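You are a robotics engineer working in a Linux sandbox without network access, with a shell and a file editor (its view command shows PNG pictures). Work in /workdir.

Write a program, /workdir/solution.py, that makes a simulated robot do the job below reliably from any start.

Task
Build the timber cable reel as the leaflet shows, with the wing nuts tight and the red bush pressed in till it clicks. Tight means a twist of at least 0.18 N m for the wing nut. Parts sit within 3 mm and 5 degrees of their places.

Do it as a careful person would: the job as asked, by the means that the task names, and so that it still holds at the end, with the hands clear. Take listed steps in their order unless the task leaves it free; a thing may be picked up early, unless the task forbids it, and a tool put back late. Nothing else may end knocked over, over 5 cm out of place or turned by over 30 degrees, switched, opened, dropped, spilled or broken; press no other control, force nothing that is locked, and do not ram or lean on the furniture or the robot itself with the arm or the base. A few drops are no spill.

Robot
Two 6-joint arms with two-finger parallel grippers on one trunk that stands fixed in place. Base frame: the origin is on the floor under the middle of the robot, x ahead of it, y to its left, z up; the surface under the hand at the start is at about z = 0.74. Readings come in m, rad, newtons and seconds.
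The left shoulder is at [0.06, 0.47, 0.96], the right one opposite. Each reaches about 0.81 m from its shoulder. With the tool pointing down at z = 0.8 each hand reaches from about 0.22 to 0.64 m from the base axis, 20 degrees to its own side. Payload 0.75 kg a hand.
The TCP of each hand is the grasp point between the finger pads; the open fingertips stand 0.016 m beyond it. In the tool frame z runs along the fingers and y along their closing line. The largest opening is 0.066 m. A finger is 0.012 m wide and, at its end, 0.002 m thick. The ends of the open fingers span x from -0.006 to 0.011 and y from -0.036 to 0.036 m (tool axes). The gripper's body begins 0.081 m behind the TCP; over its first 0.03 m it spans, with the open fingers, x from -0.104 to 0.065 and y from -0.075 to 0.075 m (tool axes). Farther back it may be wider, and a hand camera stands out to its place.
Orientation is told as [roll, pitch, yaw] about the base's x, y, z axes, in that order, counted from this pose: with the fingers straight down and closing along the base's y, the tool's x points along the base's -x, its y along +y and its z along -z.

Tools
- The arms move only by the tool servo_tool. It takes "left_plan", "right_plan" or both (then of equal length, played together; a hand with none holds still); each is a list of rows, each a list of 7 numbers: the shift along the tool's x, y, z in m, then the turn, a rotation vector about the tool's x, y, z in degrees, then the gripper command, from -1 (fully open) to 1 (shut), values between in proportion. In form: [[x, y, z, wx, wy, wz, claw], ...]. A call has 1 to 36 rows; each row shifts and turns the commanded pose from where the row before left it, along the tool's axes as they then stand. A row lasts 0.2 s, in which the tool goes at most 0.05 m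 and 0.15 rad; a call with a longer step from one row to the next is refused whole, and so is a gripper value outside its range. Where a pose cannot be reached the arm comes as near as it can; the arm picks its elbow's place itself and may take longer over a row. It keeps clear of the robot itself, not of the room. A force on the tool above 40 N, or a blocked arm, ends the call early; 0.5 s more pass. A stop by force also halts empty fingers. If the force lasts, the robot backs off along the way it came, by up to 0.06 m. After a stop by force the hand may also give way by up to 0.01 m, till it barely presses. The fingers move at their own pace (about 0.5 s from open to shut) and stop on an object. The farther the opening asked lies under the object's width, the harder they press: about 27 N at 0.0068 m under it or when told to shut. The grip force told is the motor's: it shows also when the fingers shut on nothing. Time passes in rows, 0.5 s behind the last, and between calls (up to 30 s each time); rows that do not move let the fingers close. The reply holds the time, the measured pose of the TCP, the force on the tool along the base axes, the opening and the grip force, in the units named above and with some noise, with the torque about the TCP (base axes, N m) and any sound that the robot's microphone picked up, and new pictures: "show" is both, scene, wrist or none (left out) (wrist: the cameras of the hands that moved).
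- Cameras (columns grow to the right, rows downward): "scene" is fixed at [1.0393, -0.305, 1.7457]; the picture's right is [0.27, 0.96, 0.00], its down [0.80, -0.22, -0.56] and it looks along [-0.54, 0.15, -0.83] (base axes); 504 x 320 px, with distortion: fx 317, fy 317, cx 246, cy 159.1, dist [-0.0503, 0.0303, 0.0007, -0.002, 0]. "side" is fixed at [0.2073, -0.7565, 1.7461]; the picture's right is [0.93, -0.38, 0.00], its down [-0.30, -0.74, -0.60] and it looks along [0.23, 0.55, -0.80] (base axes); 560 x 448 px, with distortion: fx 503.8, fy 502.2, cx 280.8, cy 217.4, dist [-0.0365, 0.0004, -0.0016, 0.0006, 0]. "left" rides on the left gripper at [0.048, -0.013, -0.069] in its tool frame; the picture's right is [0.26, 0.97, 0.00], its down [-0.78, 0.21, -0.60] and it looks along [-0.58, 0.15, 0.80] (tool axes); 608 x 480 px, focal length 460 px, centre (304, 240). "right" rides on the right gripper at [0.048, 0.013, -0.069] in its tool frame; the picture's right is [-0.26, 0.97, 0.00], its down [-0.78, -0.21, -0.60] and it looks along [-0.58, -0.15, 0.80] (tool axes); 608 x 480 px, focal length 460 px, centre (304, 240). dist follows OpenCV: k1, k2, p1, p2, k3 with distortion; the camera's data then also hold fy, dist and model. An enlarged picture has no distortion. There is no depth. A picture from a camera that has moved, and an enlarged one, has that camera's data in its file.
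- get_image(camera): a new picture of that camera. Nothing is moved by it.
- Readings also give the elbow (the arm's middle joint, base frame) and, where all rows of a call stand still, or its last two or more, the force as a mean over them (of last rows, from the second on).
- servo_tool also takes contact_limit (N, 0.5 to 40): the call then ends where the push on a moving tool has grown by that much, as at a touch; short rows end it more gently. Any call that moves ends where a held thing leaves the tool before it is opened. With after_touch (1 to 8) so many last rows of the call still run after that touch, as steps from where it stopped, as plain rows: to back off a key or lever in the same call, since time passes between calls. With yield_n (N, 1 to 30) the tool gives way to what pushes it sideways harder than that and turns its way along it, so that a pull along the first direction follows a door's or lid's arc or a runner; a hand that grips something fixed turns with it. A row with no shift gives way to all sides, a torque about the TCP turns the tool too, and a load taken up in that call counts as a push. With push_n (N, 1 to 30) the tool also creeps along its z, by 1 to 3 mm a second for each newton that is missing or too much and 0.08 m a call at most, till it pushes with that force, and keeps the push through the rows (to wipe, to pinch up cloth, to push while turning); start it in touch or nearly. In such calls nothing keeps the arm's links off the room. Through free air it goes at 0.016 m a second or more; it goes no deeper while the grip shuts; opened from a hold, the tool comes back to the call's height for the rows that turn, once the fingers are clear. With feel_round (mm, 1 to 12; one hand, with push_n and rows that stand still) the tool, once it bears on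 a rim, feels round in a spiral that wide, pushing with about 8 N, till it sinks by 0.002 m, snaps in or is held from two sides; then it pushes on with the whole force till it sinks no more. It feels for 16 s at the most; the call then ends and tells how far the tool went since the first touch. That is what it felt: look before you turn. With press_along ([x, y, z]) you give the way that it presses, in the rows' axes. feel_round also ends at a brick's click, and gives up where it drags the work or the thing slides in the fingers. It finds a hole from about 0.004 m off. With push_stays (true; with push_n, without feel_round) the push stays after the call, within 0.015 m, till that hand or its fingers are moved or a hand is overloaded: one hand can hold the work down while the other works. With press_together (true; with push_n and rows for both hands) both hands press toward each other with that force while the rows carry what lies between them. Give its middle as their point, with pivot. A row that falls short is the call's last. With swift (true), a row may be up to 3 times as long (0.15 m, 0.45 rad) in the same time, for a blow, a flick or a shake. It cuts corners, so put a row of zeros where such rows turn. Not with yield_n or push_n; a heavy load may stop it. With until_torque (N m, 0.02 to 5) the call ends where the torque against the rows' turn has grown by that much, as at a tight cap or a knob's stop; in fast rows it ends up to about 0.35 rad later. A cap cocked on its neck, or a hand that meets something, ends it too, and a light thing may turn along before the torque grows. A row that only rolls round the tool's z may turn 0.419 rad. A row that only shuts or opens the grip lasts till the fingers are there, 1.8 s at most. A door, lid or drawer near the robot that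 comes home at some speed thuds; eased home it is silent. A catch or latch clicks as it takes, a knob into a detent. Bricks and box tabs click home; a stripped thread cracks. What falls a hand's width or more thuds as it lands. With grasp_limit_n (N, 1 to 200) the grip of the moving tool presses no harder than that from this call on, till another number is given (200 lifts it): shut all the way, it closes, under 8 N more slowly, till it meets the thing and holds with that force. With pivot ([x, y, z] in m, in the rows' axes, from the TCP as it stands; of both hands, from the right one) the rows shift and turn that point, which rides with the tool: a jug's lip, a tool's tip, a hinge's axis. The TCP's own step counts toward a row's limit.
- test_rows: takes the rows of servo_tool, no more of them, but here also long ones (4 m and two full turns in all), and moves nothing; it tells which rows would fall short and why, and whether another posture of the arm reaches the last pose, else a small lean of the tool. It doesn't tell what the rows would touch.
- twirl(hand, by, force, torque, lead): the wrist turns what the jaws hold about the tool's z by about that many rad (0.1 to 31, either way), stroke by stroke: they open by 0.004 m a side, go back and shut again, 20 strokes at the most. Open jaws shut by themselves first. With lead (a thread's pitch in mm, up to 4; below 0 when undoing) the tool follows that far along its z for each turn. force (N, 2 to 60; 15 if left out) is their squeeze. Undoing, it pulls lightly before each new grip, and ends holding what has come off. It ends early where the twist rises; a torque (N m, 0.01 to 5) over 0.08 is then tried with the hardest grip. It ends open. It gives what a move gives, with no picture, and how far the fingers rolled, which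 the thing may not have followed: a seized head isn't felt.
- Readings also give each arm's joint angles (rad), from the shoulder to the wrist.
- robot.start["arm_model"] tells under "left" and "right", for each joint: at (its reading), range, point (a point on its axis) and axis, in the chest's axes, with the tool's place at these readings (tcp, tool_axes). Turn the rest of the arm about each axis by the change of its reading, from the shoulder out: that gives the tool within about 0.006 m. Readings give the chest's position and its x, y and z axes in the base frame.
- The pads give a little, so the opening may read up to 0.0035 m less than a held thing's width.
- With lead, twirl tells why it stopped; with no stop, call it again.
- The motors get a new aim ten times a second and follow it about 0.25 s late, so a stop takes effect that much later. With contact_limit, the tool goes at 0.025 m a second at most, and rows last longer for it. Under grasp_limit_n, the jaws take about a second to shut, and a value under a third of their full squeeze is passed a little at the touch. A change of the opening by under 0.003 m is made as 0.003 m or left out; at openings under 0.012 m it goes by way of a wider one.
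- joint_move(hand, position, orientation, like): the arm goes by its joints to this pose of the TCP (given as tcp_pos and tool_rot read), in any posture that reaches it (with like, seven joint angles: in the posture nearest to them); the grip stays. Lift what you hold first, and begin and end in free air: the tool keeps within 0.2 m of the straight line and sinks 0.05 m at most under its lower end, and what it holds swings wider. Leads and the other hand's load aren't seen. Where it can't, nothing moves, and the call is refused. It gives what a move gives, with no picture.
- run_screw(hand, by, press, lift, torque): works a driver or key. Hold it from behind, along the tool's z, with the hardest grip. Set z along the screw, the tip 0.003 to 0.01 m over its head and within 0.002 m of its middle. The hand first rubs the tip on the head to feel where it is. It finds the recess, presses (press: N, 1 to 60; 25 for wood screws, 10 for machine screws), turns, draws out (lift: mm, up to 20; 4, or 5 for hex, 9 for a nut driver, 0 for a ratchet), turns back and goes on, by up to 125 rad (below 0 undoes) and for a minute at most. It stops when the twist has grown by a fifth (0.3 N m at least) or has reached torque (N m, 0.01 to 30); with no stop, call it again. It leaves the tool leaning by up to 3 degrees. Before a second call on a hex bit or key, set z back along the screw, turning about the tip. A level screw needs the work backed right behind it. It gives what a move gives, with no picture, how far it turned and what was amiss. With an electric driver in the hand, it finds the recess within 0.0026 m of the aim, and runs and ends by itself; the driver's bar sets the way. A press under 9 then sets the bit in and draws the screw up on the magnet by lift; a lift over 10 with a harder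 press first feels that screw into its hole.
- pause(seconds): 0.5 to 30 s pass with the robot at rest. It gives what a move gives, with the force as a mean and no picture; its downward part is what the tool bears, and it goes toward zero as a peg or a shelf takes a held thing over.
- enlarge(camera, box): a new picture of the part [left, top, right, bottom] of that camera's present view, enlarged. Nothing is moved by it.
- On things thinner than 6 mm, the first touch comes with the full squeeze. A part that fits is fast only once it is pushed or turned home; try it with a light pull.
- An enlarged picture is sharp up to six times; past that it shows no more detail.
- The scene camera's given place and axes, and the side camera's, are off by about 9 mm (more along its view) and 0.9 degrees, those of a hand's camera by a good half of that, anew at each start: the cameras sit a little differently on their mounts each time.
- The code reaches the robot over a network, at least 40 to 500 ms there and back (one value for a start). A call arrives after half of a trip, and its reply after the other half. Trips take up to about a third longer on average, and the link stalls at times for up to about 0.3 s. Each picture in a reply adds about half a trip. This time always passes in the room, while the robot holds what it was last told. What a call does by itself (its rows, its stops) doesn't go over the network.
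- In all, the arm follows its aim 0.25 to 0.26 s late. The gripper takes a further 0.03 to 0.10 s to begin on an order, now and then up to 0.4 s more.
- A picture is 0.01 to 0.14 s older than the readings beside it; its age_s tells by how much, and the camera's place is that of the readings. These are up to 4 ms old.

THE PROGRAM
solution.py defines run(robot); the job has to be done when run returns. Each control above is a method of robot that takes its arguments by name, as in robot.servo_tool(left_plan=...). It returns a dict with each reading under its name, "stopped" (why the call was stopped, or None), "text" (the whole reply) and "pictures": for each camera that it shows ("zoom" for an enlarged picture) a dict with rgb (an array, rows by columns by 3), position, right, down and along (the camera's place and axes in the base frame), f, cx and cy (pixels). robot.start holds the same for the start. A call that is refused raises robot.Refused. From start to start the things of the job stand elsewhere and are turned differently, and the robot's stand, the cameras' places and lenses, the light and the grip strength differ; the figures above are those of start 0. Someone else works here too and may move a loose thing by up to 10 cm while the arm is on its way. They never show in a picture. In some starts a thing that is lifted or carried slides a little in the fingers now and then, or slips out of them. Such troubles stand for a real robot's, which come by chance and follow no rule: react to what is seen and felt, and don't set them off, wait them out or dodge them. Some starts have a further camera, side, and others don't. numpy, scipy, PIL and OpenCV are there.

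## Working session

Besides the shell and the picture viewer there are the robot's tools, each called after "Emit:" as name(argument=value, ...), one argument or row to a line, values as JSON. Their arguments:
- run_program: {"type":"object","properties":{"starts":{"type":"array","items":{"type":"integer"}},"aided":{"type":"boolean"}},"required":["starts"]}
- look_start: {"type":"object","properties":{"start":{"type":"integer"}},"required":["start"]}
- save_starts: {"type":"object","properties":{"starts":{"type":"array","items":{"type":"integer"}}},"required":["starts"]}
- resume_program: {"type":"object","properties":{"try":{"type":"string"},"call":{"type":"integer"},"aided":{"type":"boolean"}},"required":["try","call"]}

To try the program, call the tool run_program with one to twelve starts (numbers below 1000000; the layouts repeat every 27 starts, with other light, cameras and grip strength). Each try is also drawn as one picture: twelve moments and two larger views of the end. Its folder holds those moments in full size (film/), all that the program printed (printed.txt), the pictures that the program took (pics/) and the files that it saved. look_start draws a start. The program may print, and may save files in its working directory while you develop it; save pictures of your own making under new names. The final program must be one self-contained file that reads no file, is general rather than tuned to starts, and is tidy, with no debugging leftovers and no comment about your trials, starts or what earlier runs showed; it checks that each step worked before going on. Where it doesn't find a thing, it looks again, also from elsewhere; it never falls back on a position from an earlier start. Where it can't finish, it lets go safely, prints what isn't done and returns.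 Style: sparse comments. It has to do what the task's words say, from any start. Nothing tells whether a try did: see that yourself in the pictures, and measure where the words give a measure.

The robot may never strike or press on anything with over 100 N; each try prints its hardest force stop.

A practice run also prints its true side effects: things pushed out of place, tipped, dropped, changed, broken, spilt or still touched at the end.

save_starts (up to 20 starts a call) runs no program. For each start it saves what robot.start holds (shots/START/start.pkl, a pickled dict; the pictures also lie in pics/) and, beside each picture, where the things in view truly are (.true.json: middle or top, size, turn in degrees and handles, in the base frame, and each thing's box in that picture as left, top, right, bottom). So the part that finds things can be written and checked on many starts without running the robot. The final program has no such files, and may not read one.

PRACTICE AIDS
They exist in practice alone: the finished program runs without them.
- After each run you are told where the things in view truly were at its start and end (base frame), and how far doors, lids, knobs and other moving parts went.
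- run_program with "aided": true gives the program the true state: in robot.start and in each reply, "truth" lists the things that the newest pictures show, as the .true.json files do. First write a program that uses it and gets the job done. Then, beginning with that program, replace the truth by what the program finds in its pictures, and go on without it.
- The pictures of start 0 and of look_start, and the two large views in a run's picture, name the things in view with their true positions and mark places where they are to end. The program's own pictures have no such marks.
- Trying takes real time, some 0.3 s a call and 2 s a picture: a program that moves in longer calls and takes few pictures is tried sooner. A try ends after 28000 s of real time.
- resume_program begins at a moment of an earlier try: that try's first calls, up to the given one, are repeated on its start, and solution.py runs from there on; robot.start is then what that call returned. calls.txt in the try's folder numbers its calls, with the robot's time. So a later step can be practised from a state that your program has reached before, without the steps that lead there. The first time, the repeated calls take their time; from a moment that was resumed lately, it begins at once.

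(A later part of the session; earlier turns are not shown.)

```bash
cd /workdir; sed -n 260,480p src/i_job.py; cat src/x_dev.py
```

```text
            view = arm.look()
        raise Trouble('the wing nut does not come tight')

    def tighten(self, drag):
        """Turns on in small steps, till finger-tight or the fingers slip; gives the twist reached beyond the drag."""
        arm, twists = self.right, [0.0] * 3
        width, best = arm.width, 0.0
        while len(twists) < 15 and arm.q[5] < WRIST_END + 0.1 and arm.width > width - 0.5 * MM and best < 0.275:
            arm.roll(0.04)
            twists.append(arm.twist - drag)
            best = max(best, np.mean(twists[-3:]))
        log('  tighten', drag, np.array(twists[3:]) * 100, best)
        return best

    def fit_bush(self, seat):
        seat = self.fetch(BUSH, seat, TURNS, 0.3)
        if seat is not None:
            bush, self.right.clicked = self.right.part, False
            self.lower_in(seat, Z * 0.035, SPIGOT, beyond=2 * MM, least=4.5 * MM)
            self.check_hold(self.right)
            bush.begun, bush.failed = seat, []
            bush.T = self.let_go(self.right)

    def press_home(self, bush):
        """Presses on the bush's collar with the fingertips, harder and harder till it clicks."""
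        arm, room = self.right, Room(self.heights(bush))
        if not arm.clicked:
            bush.T, arm.opening = self.reel @ bush.begun, ON_COLLAR[0].opening
            grasp = min(ON_COLLAR, key=lambda grasp: self.access(arm, room, bush.T @ grasp.T, grasp.opening))
            self.go(arm, bush.T @ grasp.T @ BACK, rest=1, show='wrist')
            view = arm.look()
            bush.T = self.sight_reel(view) @ bush.begun
            seen = self.see(view, bush, 4 * MM)
            if seen is None or norm((at(seen) - at(bush.T))[:2]) > 4 * MM:
                self.doubt(bush, 'the bush is not seen in the hub')
            goal = bush.T @ grasp.T
            arm.line_up(moved(goal, Z * 4 * MM), np.array([PAD, 0, TIP]))
            q = arm.solve(goal, -0.06)
            for beyond in np.arange(0, 39, 6) * MM:
                going = arm.follow([arm.borne_down(q, beyond)], rest=2, bearing_on=True)
                rep('press %d' % (beyond * 1e3), arm)
                if arm.clicked or not going or arm.tool[2, 3] < goal[2, 3] - 5 * MM:
                    break
            arm.follow([arm.q], lead=0)
            arm.glide(goal @ BACK, 0.015)
            if not arm.clicked:
                raise Trouble('the bush does not click')
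        self.record(bush, bush.begun)

    def doubt(self, part, why):
        """Takes the part for lost, so that it is looked for anew, once that has happened a few times."""
        part.failed.append(why)
        raise Lost(part, part.middle) if len(part.failed) > 2 else Trouble(why)

    def search(self, kind, place=None):
        """Looks for missing parts of that kind, lying in any way: first near that place, then all over."""
        tried = []
        if place is not None:
            arm = min(self.arms, key=lambda arm: norm(place - arm.base))
            target = np.r_[place[:2], BENCH + self.heights()[cell_of(place)] / 2]
            if any(self.look_for(kind, tried, arm, target, turn) for turn in (0, 0.9)):
                return
            for support in self.supports(kind, place, 0.04)[::-2]:
                self.enter(self.look_closer(kind, np.r_[place[:2], support], 0.05))
                if not self.missing(kind):
                    return
        looks = [(arm, target, turn) for turn in (0, 0.9, -0.9) for arm in self.arms for target in self.lookouts(arm)]
        for look in looks if place is None else sorted(looks, key=lambda look: norm(look[1] - place) + abs(look[2])):
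            if self.look_for(kind, tried, *look):
                return
        self.searches += 1
        if not self.placed(kind):
            raise Trouble('a %s cannot be found' % kind.name)

    def try_view(self, arm, target, distance, turn):
        with contextlib.suppress(Trouble):
            return self.view_of(arm, target, distance, turn)

    def look_for(self, kind, tried, arm, target, turn):
        """Follows up what a picture from afar hints at. True once no part of that kind is missing."""
        levels = BENCH + np.array([0, FLOOR, PLY] + [DECK] * self.decked + [SEATS[kind][0][2, 3]] * (kind is UPPER))
        view = self.try_view(arm, target, 0.38, turn)
        for part in find_parts([view], kind, kind.rests, levels, None, self.things()) if view else []:
            before, supports = sum(norm(part.middle - middle) < 0.02 for middle in tried), self.supports(kind, part.middle)
            if self.missing(kind) and self.is_new(part) and before < 2 and len(supports):
                tried.append(part.middle)
                place = np.r_[part.middle[:2], supports[np.abs(supports - part.support).argmin()]]
                self.enter(self.look_closer(kind, place, 0.025, 0.6 - 1.2 * before))
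        return not self.missing(kind)

    def supports(self, kind, place, reach=0.012):
        """The levels on which such a part may lie at that place."""
        discs = [(self.reel, DECK if self.decked else PLY)] + [(other.T, PLY) for other in self.placed(UPPER)]
        heights = np.maximum(self.ground, paint([(Shape(1).bulk(cylinder(RIM_RADIUS, 0, top)), T) for T, top in discs]))
        levels = set(np.round(heights[self.top & (distance_to(place) < reach)] / (2 * MM)) * 2)
        levels |= {RACK_FLOOR / MM} if RACK_TOP / MM in levels else set()
        levels |= {seat[2, 3] / MM for seat in self.seats_near(kind, place, 0.025)}
        return BENCH + np.array(sorted(levels)) * MM

    def seats_near(self, kind, place, reach):
        return [seat for seat in self.empty_seats(kind) if norm((at(self.reel @ seat) - place)[:2]) < reach]

    def look_closer(self, kind, place, reach, turn=0.6):
        """The part, if any, that pictures from close by show within reach of that place."""
        middle, distance = place + Z * kind.radius / 2, 0.14 + kind.radius + reach
        arms = sorted(self.arms, key=lambda arm: norm(place - arm.base))
        views = filter(None, (self.try_view(arm, middle, distance, way) for arm in arms for way in (turn, -turn)))
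        view, span = next(views, None), kind.radius + reach + 0.01
        if view is None:
            return []
        found = find_parts([view], kind, kind.rests, self.supports(kind, place), (place[:2] - span, place[:2] + span), self.things())
        log('  closer', kind.name, place * 1e3, self.supports(kind, place) * 1e3, [(round(p.score, 2), p.middle * 1e3) for p in found])
        found = [part for part in found if self.is_new(part) and norm((part.middle - place)[:2]) < reach
                 and (np.abs(self.supports(kind, part.middle) - part.support) < 3 * MM).any()]
        if not found or found[0].score < 0.55:
            both = [view] + list(itertools.islice(views, 1))
            found = [part for part in find_tumbled(both, kind, place, reach, self.things()) if self.is_new(part)] + found
            log('  tumbled', [(round(p.score, 2), p.middle * 1e3, round(lean_of(p.T) / DEG)) for p in found[:2]])
        snap('closer', view, [(kind.shape, p.T) for p in found[:1]])
        for part in found:
            # What stands on a rod or has clicked home is not to be pulled at.
            if part.rest is kind.rests[0] and (kind is NUT or kind is BUSH and self.right.clicked):
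                for seat in self.seats_near(kind, part.middle, 0.012):
                    part.begun = flat(*at(seat), yaw_of(inv(self.reel) @ part.T))
        return found[:1]

    def step(self):
        """Does the next piece of the job. False once nothing is left."""
        if self.top is None:
            self.survey()
            return True
        if not self.built and norm((at(self.reel) - self.right.base)[:2]) > WITHIN_REACH:
            self.bring_near()
            return True
        for part in self.loose:
            if part.begun is not None:
                (self.wind if part.kind is NUT else self.press_home)(part)
                return True
        steps = self.fit_tube, self.fit_stave, self.fit_upper, self.fit_washer, self.fit_nut, self.fit_bush
        for kind, fit in zip(KINDS, steps):
            if self.empty_seats(kind):
                if kind not in (TUBE, UPPER, NUT) or not self.free_hemmed_in():
                    fit(self.next_seat(kind))
                return True
        self.inspect([UPPER, NUT, BUSH])
        return False

    def put_away(self, arm):
        """Sets down what the hand holds, at a free place."""
        part, room = arm.part, Room(self.heights(arm.part))
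        spots = self.spots(part, {arm})
        goals = [(cost + (rest is not part.kind.rests[0]), goal, rest)
                 for rest in part.rests() for cost, goal in placings(spots, rest)]
        goals = [(cost + self.access(arm, room, self.resting(arm, room, goal), arm.grasp.opening), goal, rest)
                 for cost, goal, rest in goals]
        cost, goal, rest = min(goals, key=first, default=[np.inf] * 3)
        if cost == np.inf:
            raise Trouble('there is no room to set the %s down' % part.kind.name)
        self.set_down(arm, goal, rest)

    def withdraw(self, arm):
        """Opens an empty hand and draws it back, if it is among things."""
        if arm.part is None and Room(self.heights()).over(np.vstack(hand_at(arm.tool, arm.width)), 10) < 0.02:
            arm.grip(min(max(arm.width + 0.012, arm.opening), OPENING))
            with contextlib.suppress(Trouble):
                arm.glide(arm.raised(arm.tool @ BACK, 0), 0.015)

    def recover(self, trouble):
        """Gets the hands clear and finds out how things stand."""
        for arm in self.arms:
            self.withdraw(arm)
        if isinstance(trouble, Lost) and trouble.part in self.loose:
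            self.loose.remove(trouble.part)
        if isinstance(trouble, Moved):
            self.find_reel()
        for arm in self.arms:
            if arm.part is not None:
                self.put_away(arm)
        if isinstance(trouble, Lost):
            self.search(trouble.part.kind, trouble.place)
        if self.misses and not self.decked:
            self.inspect([TUBE, STAVE])

    def work(self):
        """Goes on till the reel is built, or till many steps in a row have brought it no further."""
        trouble, most, idle = None, 0, 0
        while idle < PATIENCE and self.searches < SEARCHES:
            try:
                if trouble:
                    self.recover(trouble)
                    trouble = None
                if not self.step():
                    return None
            except (Trouble, self.robot.Refused) as error:
                log('TROUBLE', repr(error))
                trouble = error
            most, idle = max(most, len(self.built)), (idle + 1) * (len(self.built) <= most)
        return trouble or Trouble('no step brings the job any further')

    def finish(self):
        """Lets go of anything held and takes the hands clear."""
        for action in (self.lay_down, self.withdraw, self.park):
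            for arm in self.arms:
                with contextlib.suppress(Trouble, self.robot.Refused):
                    action(arm)

    def lay_down(self, arm):
        if arm.part is not None:
            try:
                self.put_away(arm)
            finally:
                if arm.part is not None:
                    cargo = put(arm.tool @ arm.held, arm.part.kind.skin)
                    arm.touch_down(moved(arm.tool, -Z * Room(self.heights(arm.part)).over(cargo, 2)), 0.01)
                    self.let_go(arm)

    def undone(self):
        left = [(len(self.empty_seats(kind)), kind.name) for kind in KINDS]
        return ', '.join('%d x %s' % pair for pair in left if pair[0]) or 'the last check'

import sys, os, pickle, gzip, time, traceback
sys.path.insert(0, '/workdir/dev')
from hook import Logged
DEV = {}
def log(*a):
    r = DEV['robot']
    print('%d %.0f' % (r.n, r.clock), *a, file=DEV['f'], flush=True)
def snap(tag, view, items, others=(), arm=None):
    if arm is not None:
        pickle.dump(dict(n=DEV['robot'].n, jpg=cv2.imencode('.jpg', view.rgb, [1, 97])[1], f=view.f, side=arm.side, q=view.q, error=arm.error, load=view.load, width=view.width, lens=arm.lens,
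            kind=KINDS.index(arm.part.kind), grasp=arm.part.kind.grasps.index(arm.grasp), held=arm.held, truth=arm.reply.get('truth')), DEV['hf']); DEV['hf'].flush()
    img = np.ascontiguousarray(view.rgb[..., ::-1]).copy()
    img = cv2.resize(img, None, fx=1.5, fy=1.5, interpolation=cv2.INTER_CUBIC)
    for k, (s, T) in enumerate(items):
        for u in view.project(put(T, view.edges(s, T, others if k == 0 else ())[0])):
            cv2.circle(img, tuple(int(x) for x in np.round(((u + .5) * 1.5 - .5) * 16)), 16, [(0, 0, 255), (0, 255, 0)][k % 2], -1, cv2.LINE_AA, 4)
    cv2.putText(img, '%d %s' % (DEV['robot'].n, tag), (5, 22), 0, .8, (0, 255, 255), 2)
    os.makedirs('snaps', exist_ok=True)
    cv2.imwrite('snaps/%04d_%s.jpg' % (DEV['robot'].n, tag), img, [1, 85])
    DEV.setdefault('views', {})[DEV['robot'].n] = 1
    pickle.dump((DEV['robot'].n, tag, view.arm and (view.arm.side, view.arm.error, view.load), [T for _, T in items]), DEV['sf']); DEV['sf'].flush()
def rep(tag, arm):
    if tag in ('shut',): return
    r = arm.reply
    log('   ', tag, 'p', at(arm.tool) * 1e3, 'q6 %.3f' % r['right_joint angles'][6], 'w %.1f' % (r['right_width'] * 1e3), 'F', r['right_contact_force'], 'Tz', r['right_wrist_torque'][2], r['stopped'], r.get('sound', ''), 'sl', arm.slack * 1e3,
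          [(t['centre'], t['tilt'], t['yaw']) for t in r.get('truth', []) if ('nut' in t['name'] or 'bush' in t['name']) and t['centre'][2] > .85] if r['pictures'] else '')
def _ids():
    d = {}
    for i, k in enumerate(KINDS):
        d['k%d' % i] = k; d['s%d' % i] = k.shape
        for j, r in enumerate(k.rests): d['r%d_%d' % (i, j)] = r
        for j, g in enumerate(k.grasps): d['g%d_%d' % (i, j)] = g
    for c in (Job, Arm, Part, Bench, View, Rest, Shape): d['c' + c.__name__] = c
    return d
def save(job, name):
    ids = {id(v): k for k, v in _ids().items()}; ids[id(job.robot)] = 'robot'
    class P(pickle.Pickler):
        def persistent_id(s, o): return ids.get(id(o))
    keep = [(a, a.reply, a.looked) for a in job.arms]
    for a in job.arms: a.reply = {k: ({} if k == 'pictures' else v) for k, v in a.reply.items()}; a.looked = None
    b = job.bench; job.bench = copy.copy(b)
    job.bench.plain = b.plain.astype(np.float16)
    os.makedirs('ck', exist_ok=True)
    with gzip.open(name, 'wb', 1) as f: P(f, 2).dump(job)
    job.bench = b
    for a, r, l in keep: a.reply, a.looked = r, l
def restore(name, robot):
    ids = _ids(); ids['robot'] = robot
    class U(pickle.Unpickler):
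        def persistent_load(s, k): return ids[k]
    job = U(gzip.open(name)).load()
    b = job.bench; b.plain = b.plain.astype(float)
    return job
class Fake:
    def __init__(s, robot):
        s.start = pickle.load(open('/workdir/shots/0/start.pkl', 'rb'))
def run(robot):
    np.set_printoptions(precision=1, suppress=True, linewidth=190)
    resumed = robot.start['clock'] > 0
    n0 = 0
    if resumed:
        import glob
        key = np.array([robot.start['right_tcp_pos'][i] + robot.start['left_tcp_pos'][i] for i in (0, 1)])
        print('key', key * 1e3, robot.start['clock'])
        want = open('/workdir/dev/resume.txt').read().split()
        name = glob.glob('/workdir/runs/%s/ck/%04d_*.pkl' % (want[0], int(want[1])))[0]
        print(name)
        n0 = int(os.path.basename(name).split('_')[0])
    robot = Logged(robot, n0)
    DEV.update(robot=robot, f=open('dbg.txt', 'w'), sf=open('snaps.pkl', 'wb'), hf=open('held.pkl', 'wb'))
    if resumed:
        job = restore(name, robot); log('resumed', name)
        for a in job.arms: a.read(robot.start)
        for p in job.loose:
            for k, v in Part(p.kind, p.T, p.rest).__dict__.items(): p.__dict__.setdefault(k, v)
        for k, v in Job(Fake(robot)).__dict__.items(): job.__dict__.setdefault(k, v)
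    else:
        job = Job(robot)
    step = job.step
    def stepped():
        r = robot.last
        if job.top is not None and 'right_tcp_pos' in r and 'left_tcp_pos' in r:
            del job.step
            save(job, 'ck/%04d_%.4f_%.4f.pkl' % (robot.n, r['right_tcp_pos'][0] + r['left_tcp_pos'][0], r['right_tcp_pos'][1] + r['left_tcp_pos'][1]))
            job.step = stepped
        log('=== step', len(job.built), 'cpu', round(time.process_time()), 'pics', robot.npic)
        return step()
    job.step = stepped
    try:
        if 'experiment' in globals(): experiment(job)
        else:
            trouble = job.work()
            job.finish()
            print('Not done: %s (%s).' % (job.undone(), trouble) if trouble else 'The reel is built.')
    except BaseException:
        log(traceback.format_exc()); print(traceback.format_exc()[-300:])
    print('built', len(job.built), 'calls', robot.n, 'pics', robot.npic, 'cpu', round(time.process_time()), 'clock', robot.clock)
```

```bash
cd /workdir/dev; cat off.py tl.py w106.py why.py tr.py; ls; ls ../keep | tail -30; df -h /workdir | tail -1
```

```text
from lib import *
import gzip,os,time
_x=open('/workdir/src/x_dev.py').read()
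exec(_x[_x.index('def _ids'):_x.index('class Fake')])
class Rob:
    class Refused(Exception): pass
    def __init__(s): s.start=pickle.load(open('/workdir/shots/0/start.pkl','rb'))
def ck(run,call):
    fs=sorted(glob.glob('/workdir/runs/%s/ck/*.pkl'%run))
    f=[f for f in fs if int(os.path.basename(f)[:4])<=call][-1]
    r=Rob(); job=restore(f,r)
    for k,v in Job(r).__dict__.items(): job.__dict__.setdefault(k,v)
    for p in job.loose:
        for k,v in Part(p.kind,p.T,p.rest).__dict__.items(): p.__dict__.setdefault(k,v)
    return job
def draw(job,marks=(),scale=1.4):
    h=job.heights()
    im=np.zeros(tuple(GRID)+(3,),np.uint8); im[job.top]=(70,110,70)
    im[h>0]=cv2.applyColorMap(np.clip(np.sqrt(h/0.34)*255,0,255).astype(np.uint8),cv2.COLORMAP_JET)[h>0]
    def px(p): c=cell_of(p); return int(c[1]),int(c[0])
    for a in job.arms:
        for r in (.4,.5,.58): cv2.circle(im,(int((a.base[1]-WORK_LOW[1])/CELL),int((a.base[0]-WORK_LOW[0])/CELL)),int(r/CELL),(200,200,200),1)
    for m in marks: cv2.circle(im,px(m),3,(255,0,255),-1)
    for p in job.loose:
        if p.kind is NUT: cv2.line(im,px(p.middle),px(p.middle+p.T[:3,2]*.03),(255,255,255),1)
    return cv2.resize(im[::-1,::-1],None,fx=scale,fy=scale,interpolation=cv2.INTER_NEAREST)
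from off import *
def views_of(run,calls,job=None):
    job=job or ck(run,calls[0]); L=load('/workdir/keep/'+run); out=[]
    for n,name,k,r in L:
        if n in calls:
            for c,p in r['pictures'].items():
                if c in('left','right') and 'file' in p:
                    a=getattr(job,c); a.read(r); a.load=0; out.append((n,View(pic(p),a),r.get('truth')))
    return job,out
def show(views,items,name='/workdir/v/a.png'):
    ims=[]
    for v in views:
        im=np.ascontiguousarray(v.rgb[...,::-1]).copy()
        for k,(s,T) in enumerate(items):
            for u in v.project(put(T,v.edges(s,T)[0])): cv2.circle(im,tuple(int(x) for x in np.round(u)),1,[(0,0,255),(0,255,0),(255,0,0)][k%3],-1)
        ims.append(im)
    im=np.hstack(ims)
    if name: cv2.imwrite(name,im)
    return im
from why import *
job=ck('029_start106',844); p=job.placed(NUT)[0]; print(p.middle,p.T,p.hops,p.failed)
room=Room(job.heights(p))
print([(round(norm((p.middle-arm.base)[:2]),2),dict(collections.Counter(why(job,arm,room,p.T@g.T,g.opening) for g in p.kind.grasps))) for arm in job.arms])
print([(round(c,2),round(g.tilt/DEG),g.width) for c,g in job.takes(job.left,room,p,NUT.grasps)][:10])
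sp=job.spots(p,set(job.arms)); print([(round(c,1),s.round(3).tolist()) for c,s in sp])
cv2.imwrite('/workdir/v/a.png',draw(job,[s for c,s in sp]))
from maps import *
import collections
def why(job,arm,room,T,op):
    q=arm.solve(T,-.035)
    if q is None: return 'solve'
    if any(meets_trunk(arm.chain(q)[0]@b,op,4*MM) for b in (np.eye(4),BACK)): return 'trunk'
    tips,body=hand_at(T,op)
    if room.over(tips,2)<-.4*MM: return 'tips'
    if room.over(body,6)<3*MM: return 'body'
    for n,U in (('back',T@BACK),('up',moved(T,Z*.035))):
        if arm.solve(U,-.035) is None: return n
    if room.cost(T@BACK,op)==np.inf: return 'backroom'
    return 'ok'
if __name__=='__main__':
  for a in sys.argv[1:]:
    job=restore('/tmp/dry_%s.pkl'%a,Rob())
    for p in [p for p in job.loose if p.kind is job.loose[0].kind or p.kind is NUT]:
      room=Room(job.heights(p)); print(a,p.kind.name,p.middle,[(round(norm((p.middle-arm.base)[:2]),2),dict(collections.Counter(why(job,arm,room,p.T@g.T,g.opening) for g in p.kind.grasps))) for arm in job.arms])
import sys,numpy as np
from hook import load
np.set_printoptions(precision=3,suppress=True,linewidth=200)
L=load('/workdir/keep/'+sys.argv[1]); lo,hi=int(sys.argv[2]),int(sys.argv[3])
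for n,name,k,r in L:
    if lo<=n<=hi:
        for side in('right','left'):
            if side+'_plan' in k:
                P=np.array(k[side+'_plan'])
                print(n,side[0],len(P),'sum',(P[:,:3].sum(0)*1e3).round(1),P[:,3:6].sum(0).round(1),'c%.2f'%P[-1,6],'p',(np.array(r[side+'_tcp_pos'])*1e3).round(1),'rot',np.array(r[side+'_tool_rot']).round(2),'F',np.array(r[side+'_contact_force']).round(0),'w%.1f'%(r[side+'_width']*1e3),'t%.1f'%r['clock'],r['stopped'] or '',r['text'].partition('heard:')[2].partition('\n')[0])
__pycache__
base.py
cal2.pkl
cal2.py
cal3.py
cal4.py
cmd1.py
cmd2.py
cmd3.py
cmd4.py
cmdev.py
cmdfit.py
cmdset.py
cmdset2.py
cmdtune.py
cov.py
cov2.py
ctrack.py
dd.py
dry.py
e1.py
e10.py
e11.py
e12.py
e13.py
e14.py
e15.py
e2.py
e3.py
e4.py
e5.py
e6.py
e7.py
e8.py
e9.py
ed.py
ef.py
fg.py
fg2.py
fl1.pkl
fl1.py
fl2.pkl
fl2.py
fl3.py
fz.py
geo1.py
geo2.py
geo3.py
hev.py
hev2.py
hev3.py
hl.py
hl2.py
hlib.py
hook.py
hset.py
ins.py
insb.py
kin1.py
kin2.py
kin3.py
lay.py
lib.py
m_bush.py
m_fin.py
m_low.py
m_nut.py
m_rack.py
m_rack2.py
m_stave.py
m_tube.py
m_up.py
maps.py
maps2.py
meas.py
miss.py
np.py
nps.py
off.py
poses.pkl
pv.py
q0.py
replay.py
resume.txt
rv.py
show.py
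sl.py
sl2.py
sl3.py
sm.py
sn.py
st.py
st2.py
stp.py
t1.py
t2.py
t3.py
t8.py
t_d.py
t_f.py
t_s.py
tab.py
tf.py
tf2.py
tf3.py
tl.py
tr.py
tr2.py
tt.py
tt2.py
tube.py
tube2.py
v1.py
v2.py
vp.py
w106.py
w17.py
w86.py
why.py
027_start67
027_start69
027_start70
027_start72
027_start74
028_start81
028_start82
028_start83
028_start86
028_start89
028_start90
028_start91
028_start93
028_start95
028_start98
029_start100
029_start102
029_start103
029_start104
029_start105
029_start106
029_start107
029_start108
029_start109
029_start125
hev.pkl
hset_027.pkl
src_027
src_028
src_029
/dev/vda        252G   17G   65G  21% /
```

```bash
cd /workdir/keep; grep -n "TROUBLE\|HEARD" 029_start106/dbg.txt | head -60; echo; grep -n "TROUBLE\|HEARD" 029_start125/dbg.txt | head -60; for s in 100 102 103 104 105 107 108 109; do echo == $s; grep "TROUBLE\|HEARD.*thud" 029_start$s/dbg.txt; tail -1 029_start$s/dbg.txt; done
```

```text
237:258 561 TROUBLE Trouble('the stave does not go in')
306:326 695 TROUBLE Lost('the stave was lost from sight')
345:364 770 TROUBLE Lost('the stave was lost from sight')
668:750 1479 TROUBLE Lost('the wing nut was lost from sight')
741:844 1676 TROUBLE Trouble('no hand can move the wing nut')
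745:844 1676 TROUBLE Trouble('no hand can move the wing nut')
749:844 1676 TROUBLE Lost('the wing nut was lost from sight')
756:848 1696 TROUBLE Trouble('no hand can move the wing nut')
760:848 1696 TROUBLE Trouble('no hand can move the wing nut')
764:848 1696 TROUBLE Lost('the wing nut was lost from sight')
771:851 1713 TROUBLE Trouble('no hand can move the wing nut')
775:851 1713 TROUBLE Trouble('no hand can move the wing nut')
779:851 1713 TROUBLE Lost('the wing nut was lost from sight')
786:854 1729 TROUBLE Trouble('no hand can move the wing nut')
790:854 1729 TROUBLE Trouble('no hand can move the wing nut')
794:854 1729 TROUBLE Lost('the wing nut was lost from sight')
801:857 1746 TROUBLE Trouble('no hand can move the wing nut')
805:857 1746 TROUBLE Trouble('no hand can move the wing nut')
809:857 1746 TROUBLE Lost('the wing nut was lost from sight')
816:860 1762 TROUBLE Trouble('no hand can move the wing nut')
820:860 1762 TROUBLE Trouble('no hand can move the wing nut')
824:860 1762 TROUBLE Lost('the wing nut was lost from sight')
831:863 1779 TROUBLE Trouble('no hand can move the wing nut')
835:863 1779 TROUBLE Trouble('no hand can move the wing nut')
839:863 1779 TROUBLE Lost('the wing nut was lost from sight')
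846:866 1795 TROUBLE Trouble('no hand can move the wing nut')
850:866 1795 TROUBLE Trouble('no hand can move the wing nut')
854:866 1795 TROUBLE Lost('the wing nut was lost from sight')

312:361 778 TROUBLE Trouble('the fingers missed the wing nut')
318:365 787 TROUBLE Lost('the wing nut was lost from sight')
478:532 1133   HEARD  thud
480:532 1133 TROUBLE Lost('the wing nut was lost from sight')
692:830 1712 TROUBLE Trouble('no hand can move the wing nut')
696:830 1712 TROUBLE Trouble('no hand can move the wing nut')
700:830 1712 TROUBLE Lost('the wing nut was lost from sight')
711:840 1784 TROUBLE Trouble('no hand can move the wing nut')
715:840 1784 TROUBLE Trouble('no hand can move the wing nut')
719:840 1784 TROUBLE Lost('the wing nut was lost from sight')
730:929 2358 TROUBLE Trouble('a wing nut cannot be found')
738:994 2726 TROUBLE Trouble('a wing nut cannot be found')
746:1059 3088 TROUBLE Trouble('a wing nut cannot be found')
752:1122 3433 TROUBLE Trouble('a wing nut cannot be found')
== 100
868 1971   sits bush [ 0.7  0.1 -1.1  0.3  1.2  0. ]
== 102
409 841 TROUBLE Trouble('the fingers missed the washer')
868 1760   sits bush [ 0.8 -0.1 -1.   1.1  1.6 -0. ]
== 103
159 430 TROUBLE Moved('the reel was lost from sight')
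174 478 TROUBLE Lost('the tube was lost from sight')
182 503 TROUBLE Lost('the stave was lost from sight')
332 889 TROUBLE Moved('the reel was lost from sight')
355 944 TROUBLE Moved('the reel was lost from sight')
369 992 TROUBLE Lost('the tube was lost from sight')
1078 2466   sits bush [ 0.6 -0.  -0.8  0.4  1.1  0. ]
== 104
854 1830   sits bush [-0.8 -0.2  1.3  0.   0.  -0. ]
== 105
84 241 TROUBLE Lost('the stave was lost from sight')
156 388 TROUBLE Lost('the stave was lost from sight')
403 891 TROUBLE Trouble('the fingers missed the washer')
577 1240 TROUBLE Trouble('the wing nut is not seen on its rod')
580 1244 TROUBLE Moved('the reel was lost from sight')
582 1254 TROUBLE Trouble('the wing nut is not seen on its rod')
583 1255 TROUBLE Lost('the wing nut was lost from sight')
921 1953   sits bush [ 0.1  0.2 -0.5  0.1  0.  -0. ]
== 107
914 1999   sits bush [ 0.8  0.2 -1.  -0.3  1.7  0. ]
== 108
886 1755   sits bush [ 0.8  0.3 -1.1 -0.1  1.4  0. ]
== 109
426 968 TROUBLE Trouble('the left hand does not reach there')
533 1197 TROUBLE Trouble('the left hand does not reach there')
830 1823   sits bush [-0.7 -0.1  1.1  0.4 -0.1 -0. ]
```

```bash
cd /workdir/keep; sed -n 660,745p 029_start106/dbg.txt | cut -c1-230; echo; sed -n 300,325p 029_start125/dbg.txt | cut -c1-230; echo ...; sed -n 465,500p 029_start125/dbg.txt | cut -c1-230;  echo ...; sed -n 685,730p 029_start125/dbg.txt | cut -c1-230
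```

```text
747 1468   see wing nut 0.84 148 [ -0.1   0.2   0.4  -1.3  -0.3 244.1]
747 1468   sits wing nut [ -0.    0.3   0.1  -1.3  -0.3 244.1]
747 1468 === step 16 cpu 96 pics 161
747 1468 fetch wing nut inf
747 1468 shift wing nut [('left', 2.28), ('left', 4.53)]
747 1468 pick left wing nut [450.3 460.8 748. ] tilt 75 q [-0.1  0.7  1.6  0.1  1.1  0.4]
749 1478   see wing nut 0.04 133 [  8.8  -3.4  -0.2 153.6 -80.7 204.3]
750 1479   see wing nut 0.04 68 [ -21.1   27.2   -3.8  149.   -97.4 -180.1]
750 1479 TROUBLE Lost('the wing nut was lost from sight')
752 1488   closer wing nut [519.2 455.1 740. ] [740.] [(0.5, array([519.1, 455. , 748. ]))]
753 1492   tumbled [(0.92, array([519.4, 455.4, 747.7]), 90), (0.92, array([519.4, 455.4, 747.7]), 90)]
753 1492   found wing nut 0.92 [519.4 455.4 747.7] 90 True
753 1492 === step 16 cpu 108 pics 166
753 1492 fetch wing nut inf
753 1492 shift wing nut []
753 1492 fetch wing nut inf
753 1492 shift wing nut [('left', 2.3), ('left', 4.55)]
753 1492 pick left wing nut [591.4 460.6 748. ] tilt 75 q [ 0.1  1.   1.  -0.2  1.3 -1. ]
754 1502   see wing nut 0.88 134 [ 1.1  1.   1.5 17.3 57.1  7.7]
756 1504   settle 1 [-0.1  0.4  1.4 -3.9  0.8 -2.8] -1.4
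757 1505   settle 0 [-0.1  0.5 -0.  -1.1 -4.5  2.6] 5.3
758 1506   touch 2.0 [ 1.2 -0.9  0.5 -1.8  0.7 -0.6] [-7.7, 0.9, 8.9]
759 1508   grip 32.3 27.8 [ 1.2 -0.9  0.5 -1.8  0.7 -0.6] True 15
760 1509 set left [292.  -96.  857.2] q [-1.4  0.7  1.4  1.1  0.7 -1.6]
761 1515   held [0.64, 0.82] 102 [  0.8   0.1   0.8 -59.1   0.4  24.9]
762 1516   settle 0 [ 1.6  1.5 -0.  -1.7  0.2  6.6] 6.4
764 1518   touch 5.5 [-1.2 -1.6 -0.5  2.5 -2.7 -7.8] [-1.9, 5.2, 8.3]
766 1520 === step 16 cpu 111 pics 168
766 1520 fetch wing nut 0.24
766 1520 pick right wing nut [294.5 -99.7 854. ] tilt 0 q [1.  0.4 1.6 0.  1.1 0. ]
768 1532   see wing nut 0.77 135 [  -4.3    8.3   -3.7    0.3    0.1 -176.5]
769 1534   settle 0 [-0.5 -0.7  0.4  4.3  0.8  0.3] -0.4
770 1535   settle 0 [ 0.6 -0.4  0.  -1.6 -3.8 -2.8] 3.5
771 1536   touch 2.0 [ 0.1  0.4  1.6  4.3 -4.6  3.1] [-0.5, -1.2, 14.5]
772 1537   grip 14.9 28.1 [ 0.1  0.4  1.6  4.3 -4.6  3.1] True 24
774 1544   held [0.93, 0.93] 113 [ -0.   -0.1  -0.5   0.    0.1 121.4]
774 1544   reel 0.91 95 [ 1.2  1.1  0.2 -1.7  5.2 -0.8]
775 1545   settle 0 [-0.6  0.1  0.   0.6 -0.6  1.5] 6.1
776 1546   dip 0.0 1.9
776 1546   on rod -0.6488797323973561 [ 2.5 -0.1 16.8]
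777 1550     started p [350.  -96.  879.5] q6 2.311 w 13.9 F [0.4, -0.2, 10.6] Tz 0.05 None  sl [ 3.6 -4.7  1.2  2.1 -5.  11.5] 
778 1551     pulled p [349.8 -96.  879.4] q6 2.313 w 13.9 F [7.6, 11.1, -6.5] Tz 0.03 None  sl [  1.7 -49.9  -0.8   2.   -2.7   2.7] 
781 1555 === step 16 cpu 112 pics 170
783 1564   reel 0.96 99 [-0.1 -0.9 -0.  -1.2  4.7  6.4]
783 1564   see wing nut 0.87 152 [   0.2    0.2    0.4   -0.5   -1.4 -281.1]
784 1566   settle 0 [ 0.7  0.   0.6  0.1  1.6 -5.7] -0.6
786 1573     turned 5.7 p [348.8 -94.6 885. ] q6 2.693 w 32.7 F [0.8, 0.5, -1.4] Tz 0.05 None  sl [ -0.  -21.8  -8.6   1.9   2.5   7.7] 
788 1577   see wing nut 0.91 143 [-0.6 -0.8  0.7  0.4 -0.2 24. ]
789 1578   settle 1 [-0.2 -0.4 -0.5  1.1  2.7  1.6] 0.5
791 1583     turned 4.8 p [348.9 -94.7 886.5] q6 2.686 w 32.7 F [-0.1, -0.8, 0.2] Tz 0.03 None  sl [ -0.3 -20.4  -6.4   1.6  -2.8  11.6] 
793 1586   see wing nut 0.92 143 [ 0.2 -0.5  0.8  1.1  2.5 -9. ]
794 1587   settle 1 [ 0.5 -0.3 -0.2  2.8  2.  -5.7] 0.2
796 1593     turned 4.1 p [348.2 -94.1 885.6] q6 2.686 w 32.7 F [-0.7, -0.2, -0.5] Tz 0.05 None  sl [ -0.1 -18.9  -8.8  -2.8   2.6  10.1] 
798 1596   see wing nut 0.92 144 [-1.1 -0.8  0.5 -0.8  2.2 -2.5]
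799 1597   settle 1 [-0.8 -0.7 -0.4  3.2  4.8  2.5] 0.4
801 1603     turned 3.5 p [348.3 -95.  884.9] q6 2.688 w 32.7 F [-1.0, -0.9, -0.1] Tz 0.1 None  sl [ -0.7 -19.1  -9.3   0.2   0.2   9.9] 
803 1606   see wing nut 0.93 143 [ 0.2 -0.1  0.7  1.6  0.6 -0.3]
803 1606   settle 0 [ 0.6  0.2 -0.5  7.   1.5 -9.3] 0.5
805 1614     turned 2.9 p [347.3 -94.9 884.9] q6 2.691 w 32.7 F [-1.0, -2.0, 0.3] Tz 0.02 None  sl [ -0.6 -19.9  -5.8  -2.5  -1.2  11.7] 
807 1618   see wing nut 0.95 144 [-1.5 -1.3  0.8  0.2  2.1  3.7]
808 1619   settle 1 [ 1.1  0.1 -0.1 10.8 -2.9 -4.5] 0.0
810 1624     turned 2.3 p [345.1 -95.9 883.2] q6 2.684 w 32.7 F [2.3, 2.7, 0.6] Tz 0.1 None  sl [ -1.9 -19.5  -8.8  -0.    1.1  14. ] 
812 1628   see wing nut 0.89 143 [-2.1 -1.6  1.  -0.   0.2 -5.7]
814 1629   settle 2 [ 0.3 -0.3 -0.1 17.4 -5.4  0. ] 0.0
816 1637     turned 1.6 p [344.7 -96.9 883.1] q6 2.684 w 32.7 F [-1.2, -0.8, -0.4] Tz 0.05 None  sl [ -0.2 -19.3  -7.3  -0.3   0.3  12. ] 
818 1640   see wing nut 0.89 144 [-0.5 -0.7  0.7  0.7  2.1  3.5]
820 1642   settle 2 [0.  0.  0.1 6.4 4.5 1.2] -0.1
822 1648     turned 1.0 p [344.4 -97.2 882.2] q6 2.688 w 32.7 F [1.4, 1.6, 0.2] Tz 0.05 None  sl [ -0.6 -18.6  -8.5  -1.6   4.1  12.8] 
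824 1651   see wing nut 0.89 143 [-0.5 -0.5  0.6 -0.3  1.  -0. ]
825 1652   settle 1 [ 0.1 -0.  -0.6  7.2  4.2  1.7] 0.6
827 1657     turned 0.4 p [343.8 -97.5 882.3] q6 2.686 w 32.7 F [1.3, 0.8, -0.5] Tz 0.05 None  sl [ -0.9 -18.8  -8.3  -0.9   3.1  12.1] 
829 1660   see wing nut 0.9 144 [-0.5 -0.5  0.8  1.1  0.7 -1.8]
831 1662   settle 2 [ 0.2 -0.2 -0.4  7.2  4.1  1.1] 0.4
841 1672   tighten 0.05 [-1. 22. 21. 20. 22. 27. 27. 30.] 0.28
841 1672     turned -0.2 p [343.3 -98.  882.1] q6 0.480 w 32.7 F [0.5, 0.0, 0.4] Tz 0.35 None  sl [ -0.3 -18.6  -7.1   0.1  -0.2  68.7] 
844 1676   reel 0.92 154 [-3.8 -2.7 -0.4  3.2 -0.5 29.6]
844 1676   see wing nut 0.82 135 [-0.4  0.2  0.7 -0.5  1.4  5. ]
844 1676   sits wing nut [-0.1  0.3  0.2 -0.5  1.4  5. ]
844 1676 === step 17 cpu 114 pics 181
844 1676 fetch wing nut inf
844 1676 shift wing nut []
844 1676 TROUBLE Trouble('no hand can move the wing nut')
844 1676 === step 17 cpu 115 pics 181
844 1676 fetch wing nut inf
844 1676 shift wing nut []
844 1676 TROUBLE Trouble('no hand can move the wing nut')

350 757   dip 4.0 -2.1
351 759   insert True [ 0.5  0.3  0.4 -0.7 -7.3  2.2]
354 763   reel 0.93 133 [-1.  -0.3  1.1 -4.7 -2.7  4.9]
354 763   see stave 0.97 63 [-0.4  0.7  2.1 -0.6  0.8 -0.5]
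354 763   sits stave [-0.3  0.9  0.5 -0.6  0.8 -0.5]
354 763 === step 9 cpu 69 pics 88
354 763 shift wing nut [('right', 9.78)]
354 763 pick right wing nut [647.  -38.7 748. ] tilt 53 q None
355 772   see wing nut 0.9 137 [ 1.5  0.  -1.3 -7.4 -0.4  9.6]
358 775   settle 2 [-1.3  1.3 -0.2 -4.9 -2.6  1.4] 0.2
360 777   settle 1 [ -0.7  -0.8   0.5   3.3  -1.  -12. ] -0.4
361 778   grip 0.0 25.9 [ 0.7  0.8 -0.4 -3.3  1.  12. ] False 11
361 778 TROUBLE Trouble('the fingers missed the wing nut')
363 781 === step 9 cpu 74 pics 89
363 781 shift wing nut [('right', 11.81)]
363 781 pick right wing nut [647.7 -39.2 748. ] tilt 53 q None
364 786   see wing nut 0.38 137 [  12.6    5.8   -2.  -315.8  109.  -194. ]
365 787   see wing nut 0.32 137 [  17.6    9.7   -4.3 -322.8   97.9 -137.7]
365 787 TROUBLE Lost('the wing nut was lost from sight')
368 798   closer wing nut [637.2 -40.  758. ] [740.] []
369 801   tumbled []
370 815   closer wing nut [637.2 -40.  740. ] [740.] [(0.32, array([642.6, -27.3, 748. ]))]
371 816   tumbled [(0.32, array([642.6, -27.3, 748. ]), 90)]
371 816   found wing nut 0.32 [642.6 -27.3 748. ] 90 True
375 850   closer wing nut [595.9 126.3 758. ] [746. 758.] []
376 854   tumbled []
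...
524 1110   reel 0.8 181 [ 0.4 -0.   0.6 -3.4 -2.2  1.2]
524 1110   see washer 0.87 70 [ 0.2  0.5 -2.2 -0.2  1.2 -0. ]
524 1110   sits washer [-0.3  0.3 -0.6 -0.2  1.2 -0. ]
524 1110 === step 14 cpu 136 pics 129
524 1110 fetch wing nut inf
524 1110 shift wing nut [('right', 1.44), ('right', 4.31)]
524 1110 pick right wing nut [ 355.1 -742.2  748.1] tilt 75 q [-0.9  0.6  1.8  0.3  0.9  1. ]
525 1120   see wing nut 0.73 115 [  3.5  -0.2   0.8 171.4 161.    4.5]
527 1122   settle 1 [-0.3  1.1  2.6  4.  -0.4  1.5] -2.6
528 1123   settle 0 [ 0.2 -0.  -0.   3.  -1.1 -3.1] 8.1
529 1124   touch 2.0 [ 1.  -0.3  1.9 -2.1 -5.3  1.8] [-4.3, 3.8, 9.3]
530 1125   grip 32.2 33.1 [ 1.  -0.3  1.9 -2.1 -5.3  1.8] True 13
531 1127 set right [ 456.  -352.   857.2] q [-0.1  0.5  1.8  0.9  1.3 -2.2]
532 1133   HEARD  thud
532 1133   width 0.0
532 1133 TROUBLE Lost('the wing nut was lost from sight')
534 1143   closer wing nut [ 642.2 -348.3  740. ] [740.] [(0.49, array([ 642.1, -349.9,  748. ]))]
535 1149   tumbled [(0.77, array([ 642.6, -348.7,  746.9]), 118), (0.77, array([ 642.6, -348.8,  746.9]), 118)]
535 1149   found wing nut 0.77 [ 642.6 -348.7  746.9] 118 True
535 1149 === step 14 cpu 149 pics 133
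535 1149 shift wing nut [('right', 5.78)]
535 1149 pick right wing nut [ 651.8 -347.8  751.9] tilt 90 q [0.  0.9 1.3 0.9 0.7 0.7]
536 1160   see wing nut 0.79 134 [ -0.4   0.2   2.4 -11.3 -14.5   0.1]
538 1162   settle 1 [-0.5  0.2  2.1  4.3  1.3  4.5] -2.0
541 1165   settle 2 [ 0.  -0.6 -0.   4.2  6.1 -1.7] 2.2
543 1167   touch 5.5 [ 0.7  0.4  1.8 -0.9 -4.4 -6.6] [-1.8, -0.1, 10.2]
544 1168   grip 9.5 33.2 [ 0.7  0.4  1.8 -0.9 -4.4 -6.6] True 12
545 1170 set right [ 409.3 -651.9  748. ] q [-0.3  0.8  1.5 -0.3  1.3 -0.4]
546 1175   held [1.0, 1.0] 41 [ 0.   0.1  0.7 -0.6 -0.2  0.9]
547 1176   settle 0 [ 1.4 -0.4 -0.  -0.6 -2.2  3.1] 5.4
548 1177   touch 2.0 [  1.8  -0.7   4.2  -6.8 -13.1  -1.3] [-3.2, 1.8, 11.2]
550 1180 === step 14 cpu 152 pics 135
550 1180 fetch wing nut inf
550 1180 shift wing nut [('right', 1.43), ('right', 4.29)]
550 1180 pick right wing nut [ 411.2 -652.6  748.1] tilt 75 q [-0.6  0.7  1.7  0.2  1.   0.6]
551 1187   see wing nut 0.85 118 [  -3.2   -0.7    2.6  105.5 -340.6   59. ]
...
827 1708     turned 0.4 p [ 491.8 -212.7  881.4] q6 2.820 w 32.3 F [-4.1, -3.3, -0.5] Tz 0.35 None  sl [ -1.3 -21.1  -6.    3.2   0.2  43.5] 
830 1712   reel 0.89 225 [-7.3 -0.6  0.2 -5.5 -2.6 22.4]
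830 1712   see wing nut 0.85 148 [ 0.5 -0.2  0.6 -1.3 -2.9  2.3]
830 1712   sits wing nut [ 0.3 -0.3  0.1 -1.3 -2.9  2.3]
830 1712 === step 17 cpu 175 pics 181
830 1712 fetch wing nut inf
830 1712 shift wing nut []
830 1712 TROUBLE Trouble('no hand can move the wing nut')
830 1712 === step 17 cpu 175 pics 181
830 1712 fetch wing nut inf
830 1712 shift wing nut []
830 1712 TROUBLE Trouble('no hand can move the wing nut')
830 1712 === step 17 cpu 176 pics 181
830 1712 fetch wing nut inf
830 1712 shift wing nut []
830 1712 TROUBLE Lost('the wing nut was lost from sight')
833 1732   closer wing nut [645.2 -29.1 740. ] [740.] []
835 1745   tumbled []
837 1764   closer wing nut [644.7 -27.9 758. ] [740.] []
838 1766   tumbled []
839 1782   closer wing nut [644.7 -27.9 740. ] [740.] []
840 1784   tumbled [(0.73, array([710.6,  21.5, 746.7]), 78), (0.72, array([700.1, -46. , 746.5]), 87)]
840 1784   found wing nut 0.73 [710.6  21.5 746.7] 78 True
840 1784 === step 17 cpu 217 pics 189
840 1784 fetch wing nut inf
840 1784 shift wing nut []
840 1784 TROUBLE Trouble('no hand can move the wing nut')
840 1784 === step 17 cpu 218 pics 189
840 1784 fetch wing nut inf
840 1784 shift wing nut []
840 1784 TROUBLE Trouble('no hand can move the wing nut')
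840 1784 === step 17 cpu 218 pics 189
840 1784 fetch wing nut inf
840 1784 shift wing nut []
840 1784 TROUBLE Lost('the wing nut was lost from sight')
845 1825   closer wing nut [644.6 -26.5 740. ] [740.] []
847 1838   tumbled []
851 1862   closer wing nut [643.9 -26.8 740. ] [740.] []
853 1875   tumbled []
854 1883   closer wing nut [710.6  21.5 748. ] [740.] []
855 1884   tumbled []
860 1923   closer wing nut [633.2 -17.  746. ] [740. 746.] []
861 1924   tumbled []
892 2115   closer wing nut [604.6  80.9 746. ] [746. 758.] []
893 2118   tumbled []
929 2358 TROUBLE Trouble('a wing nut cannot be found')
```

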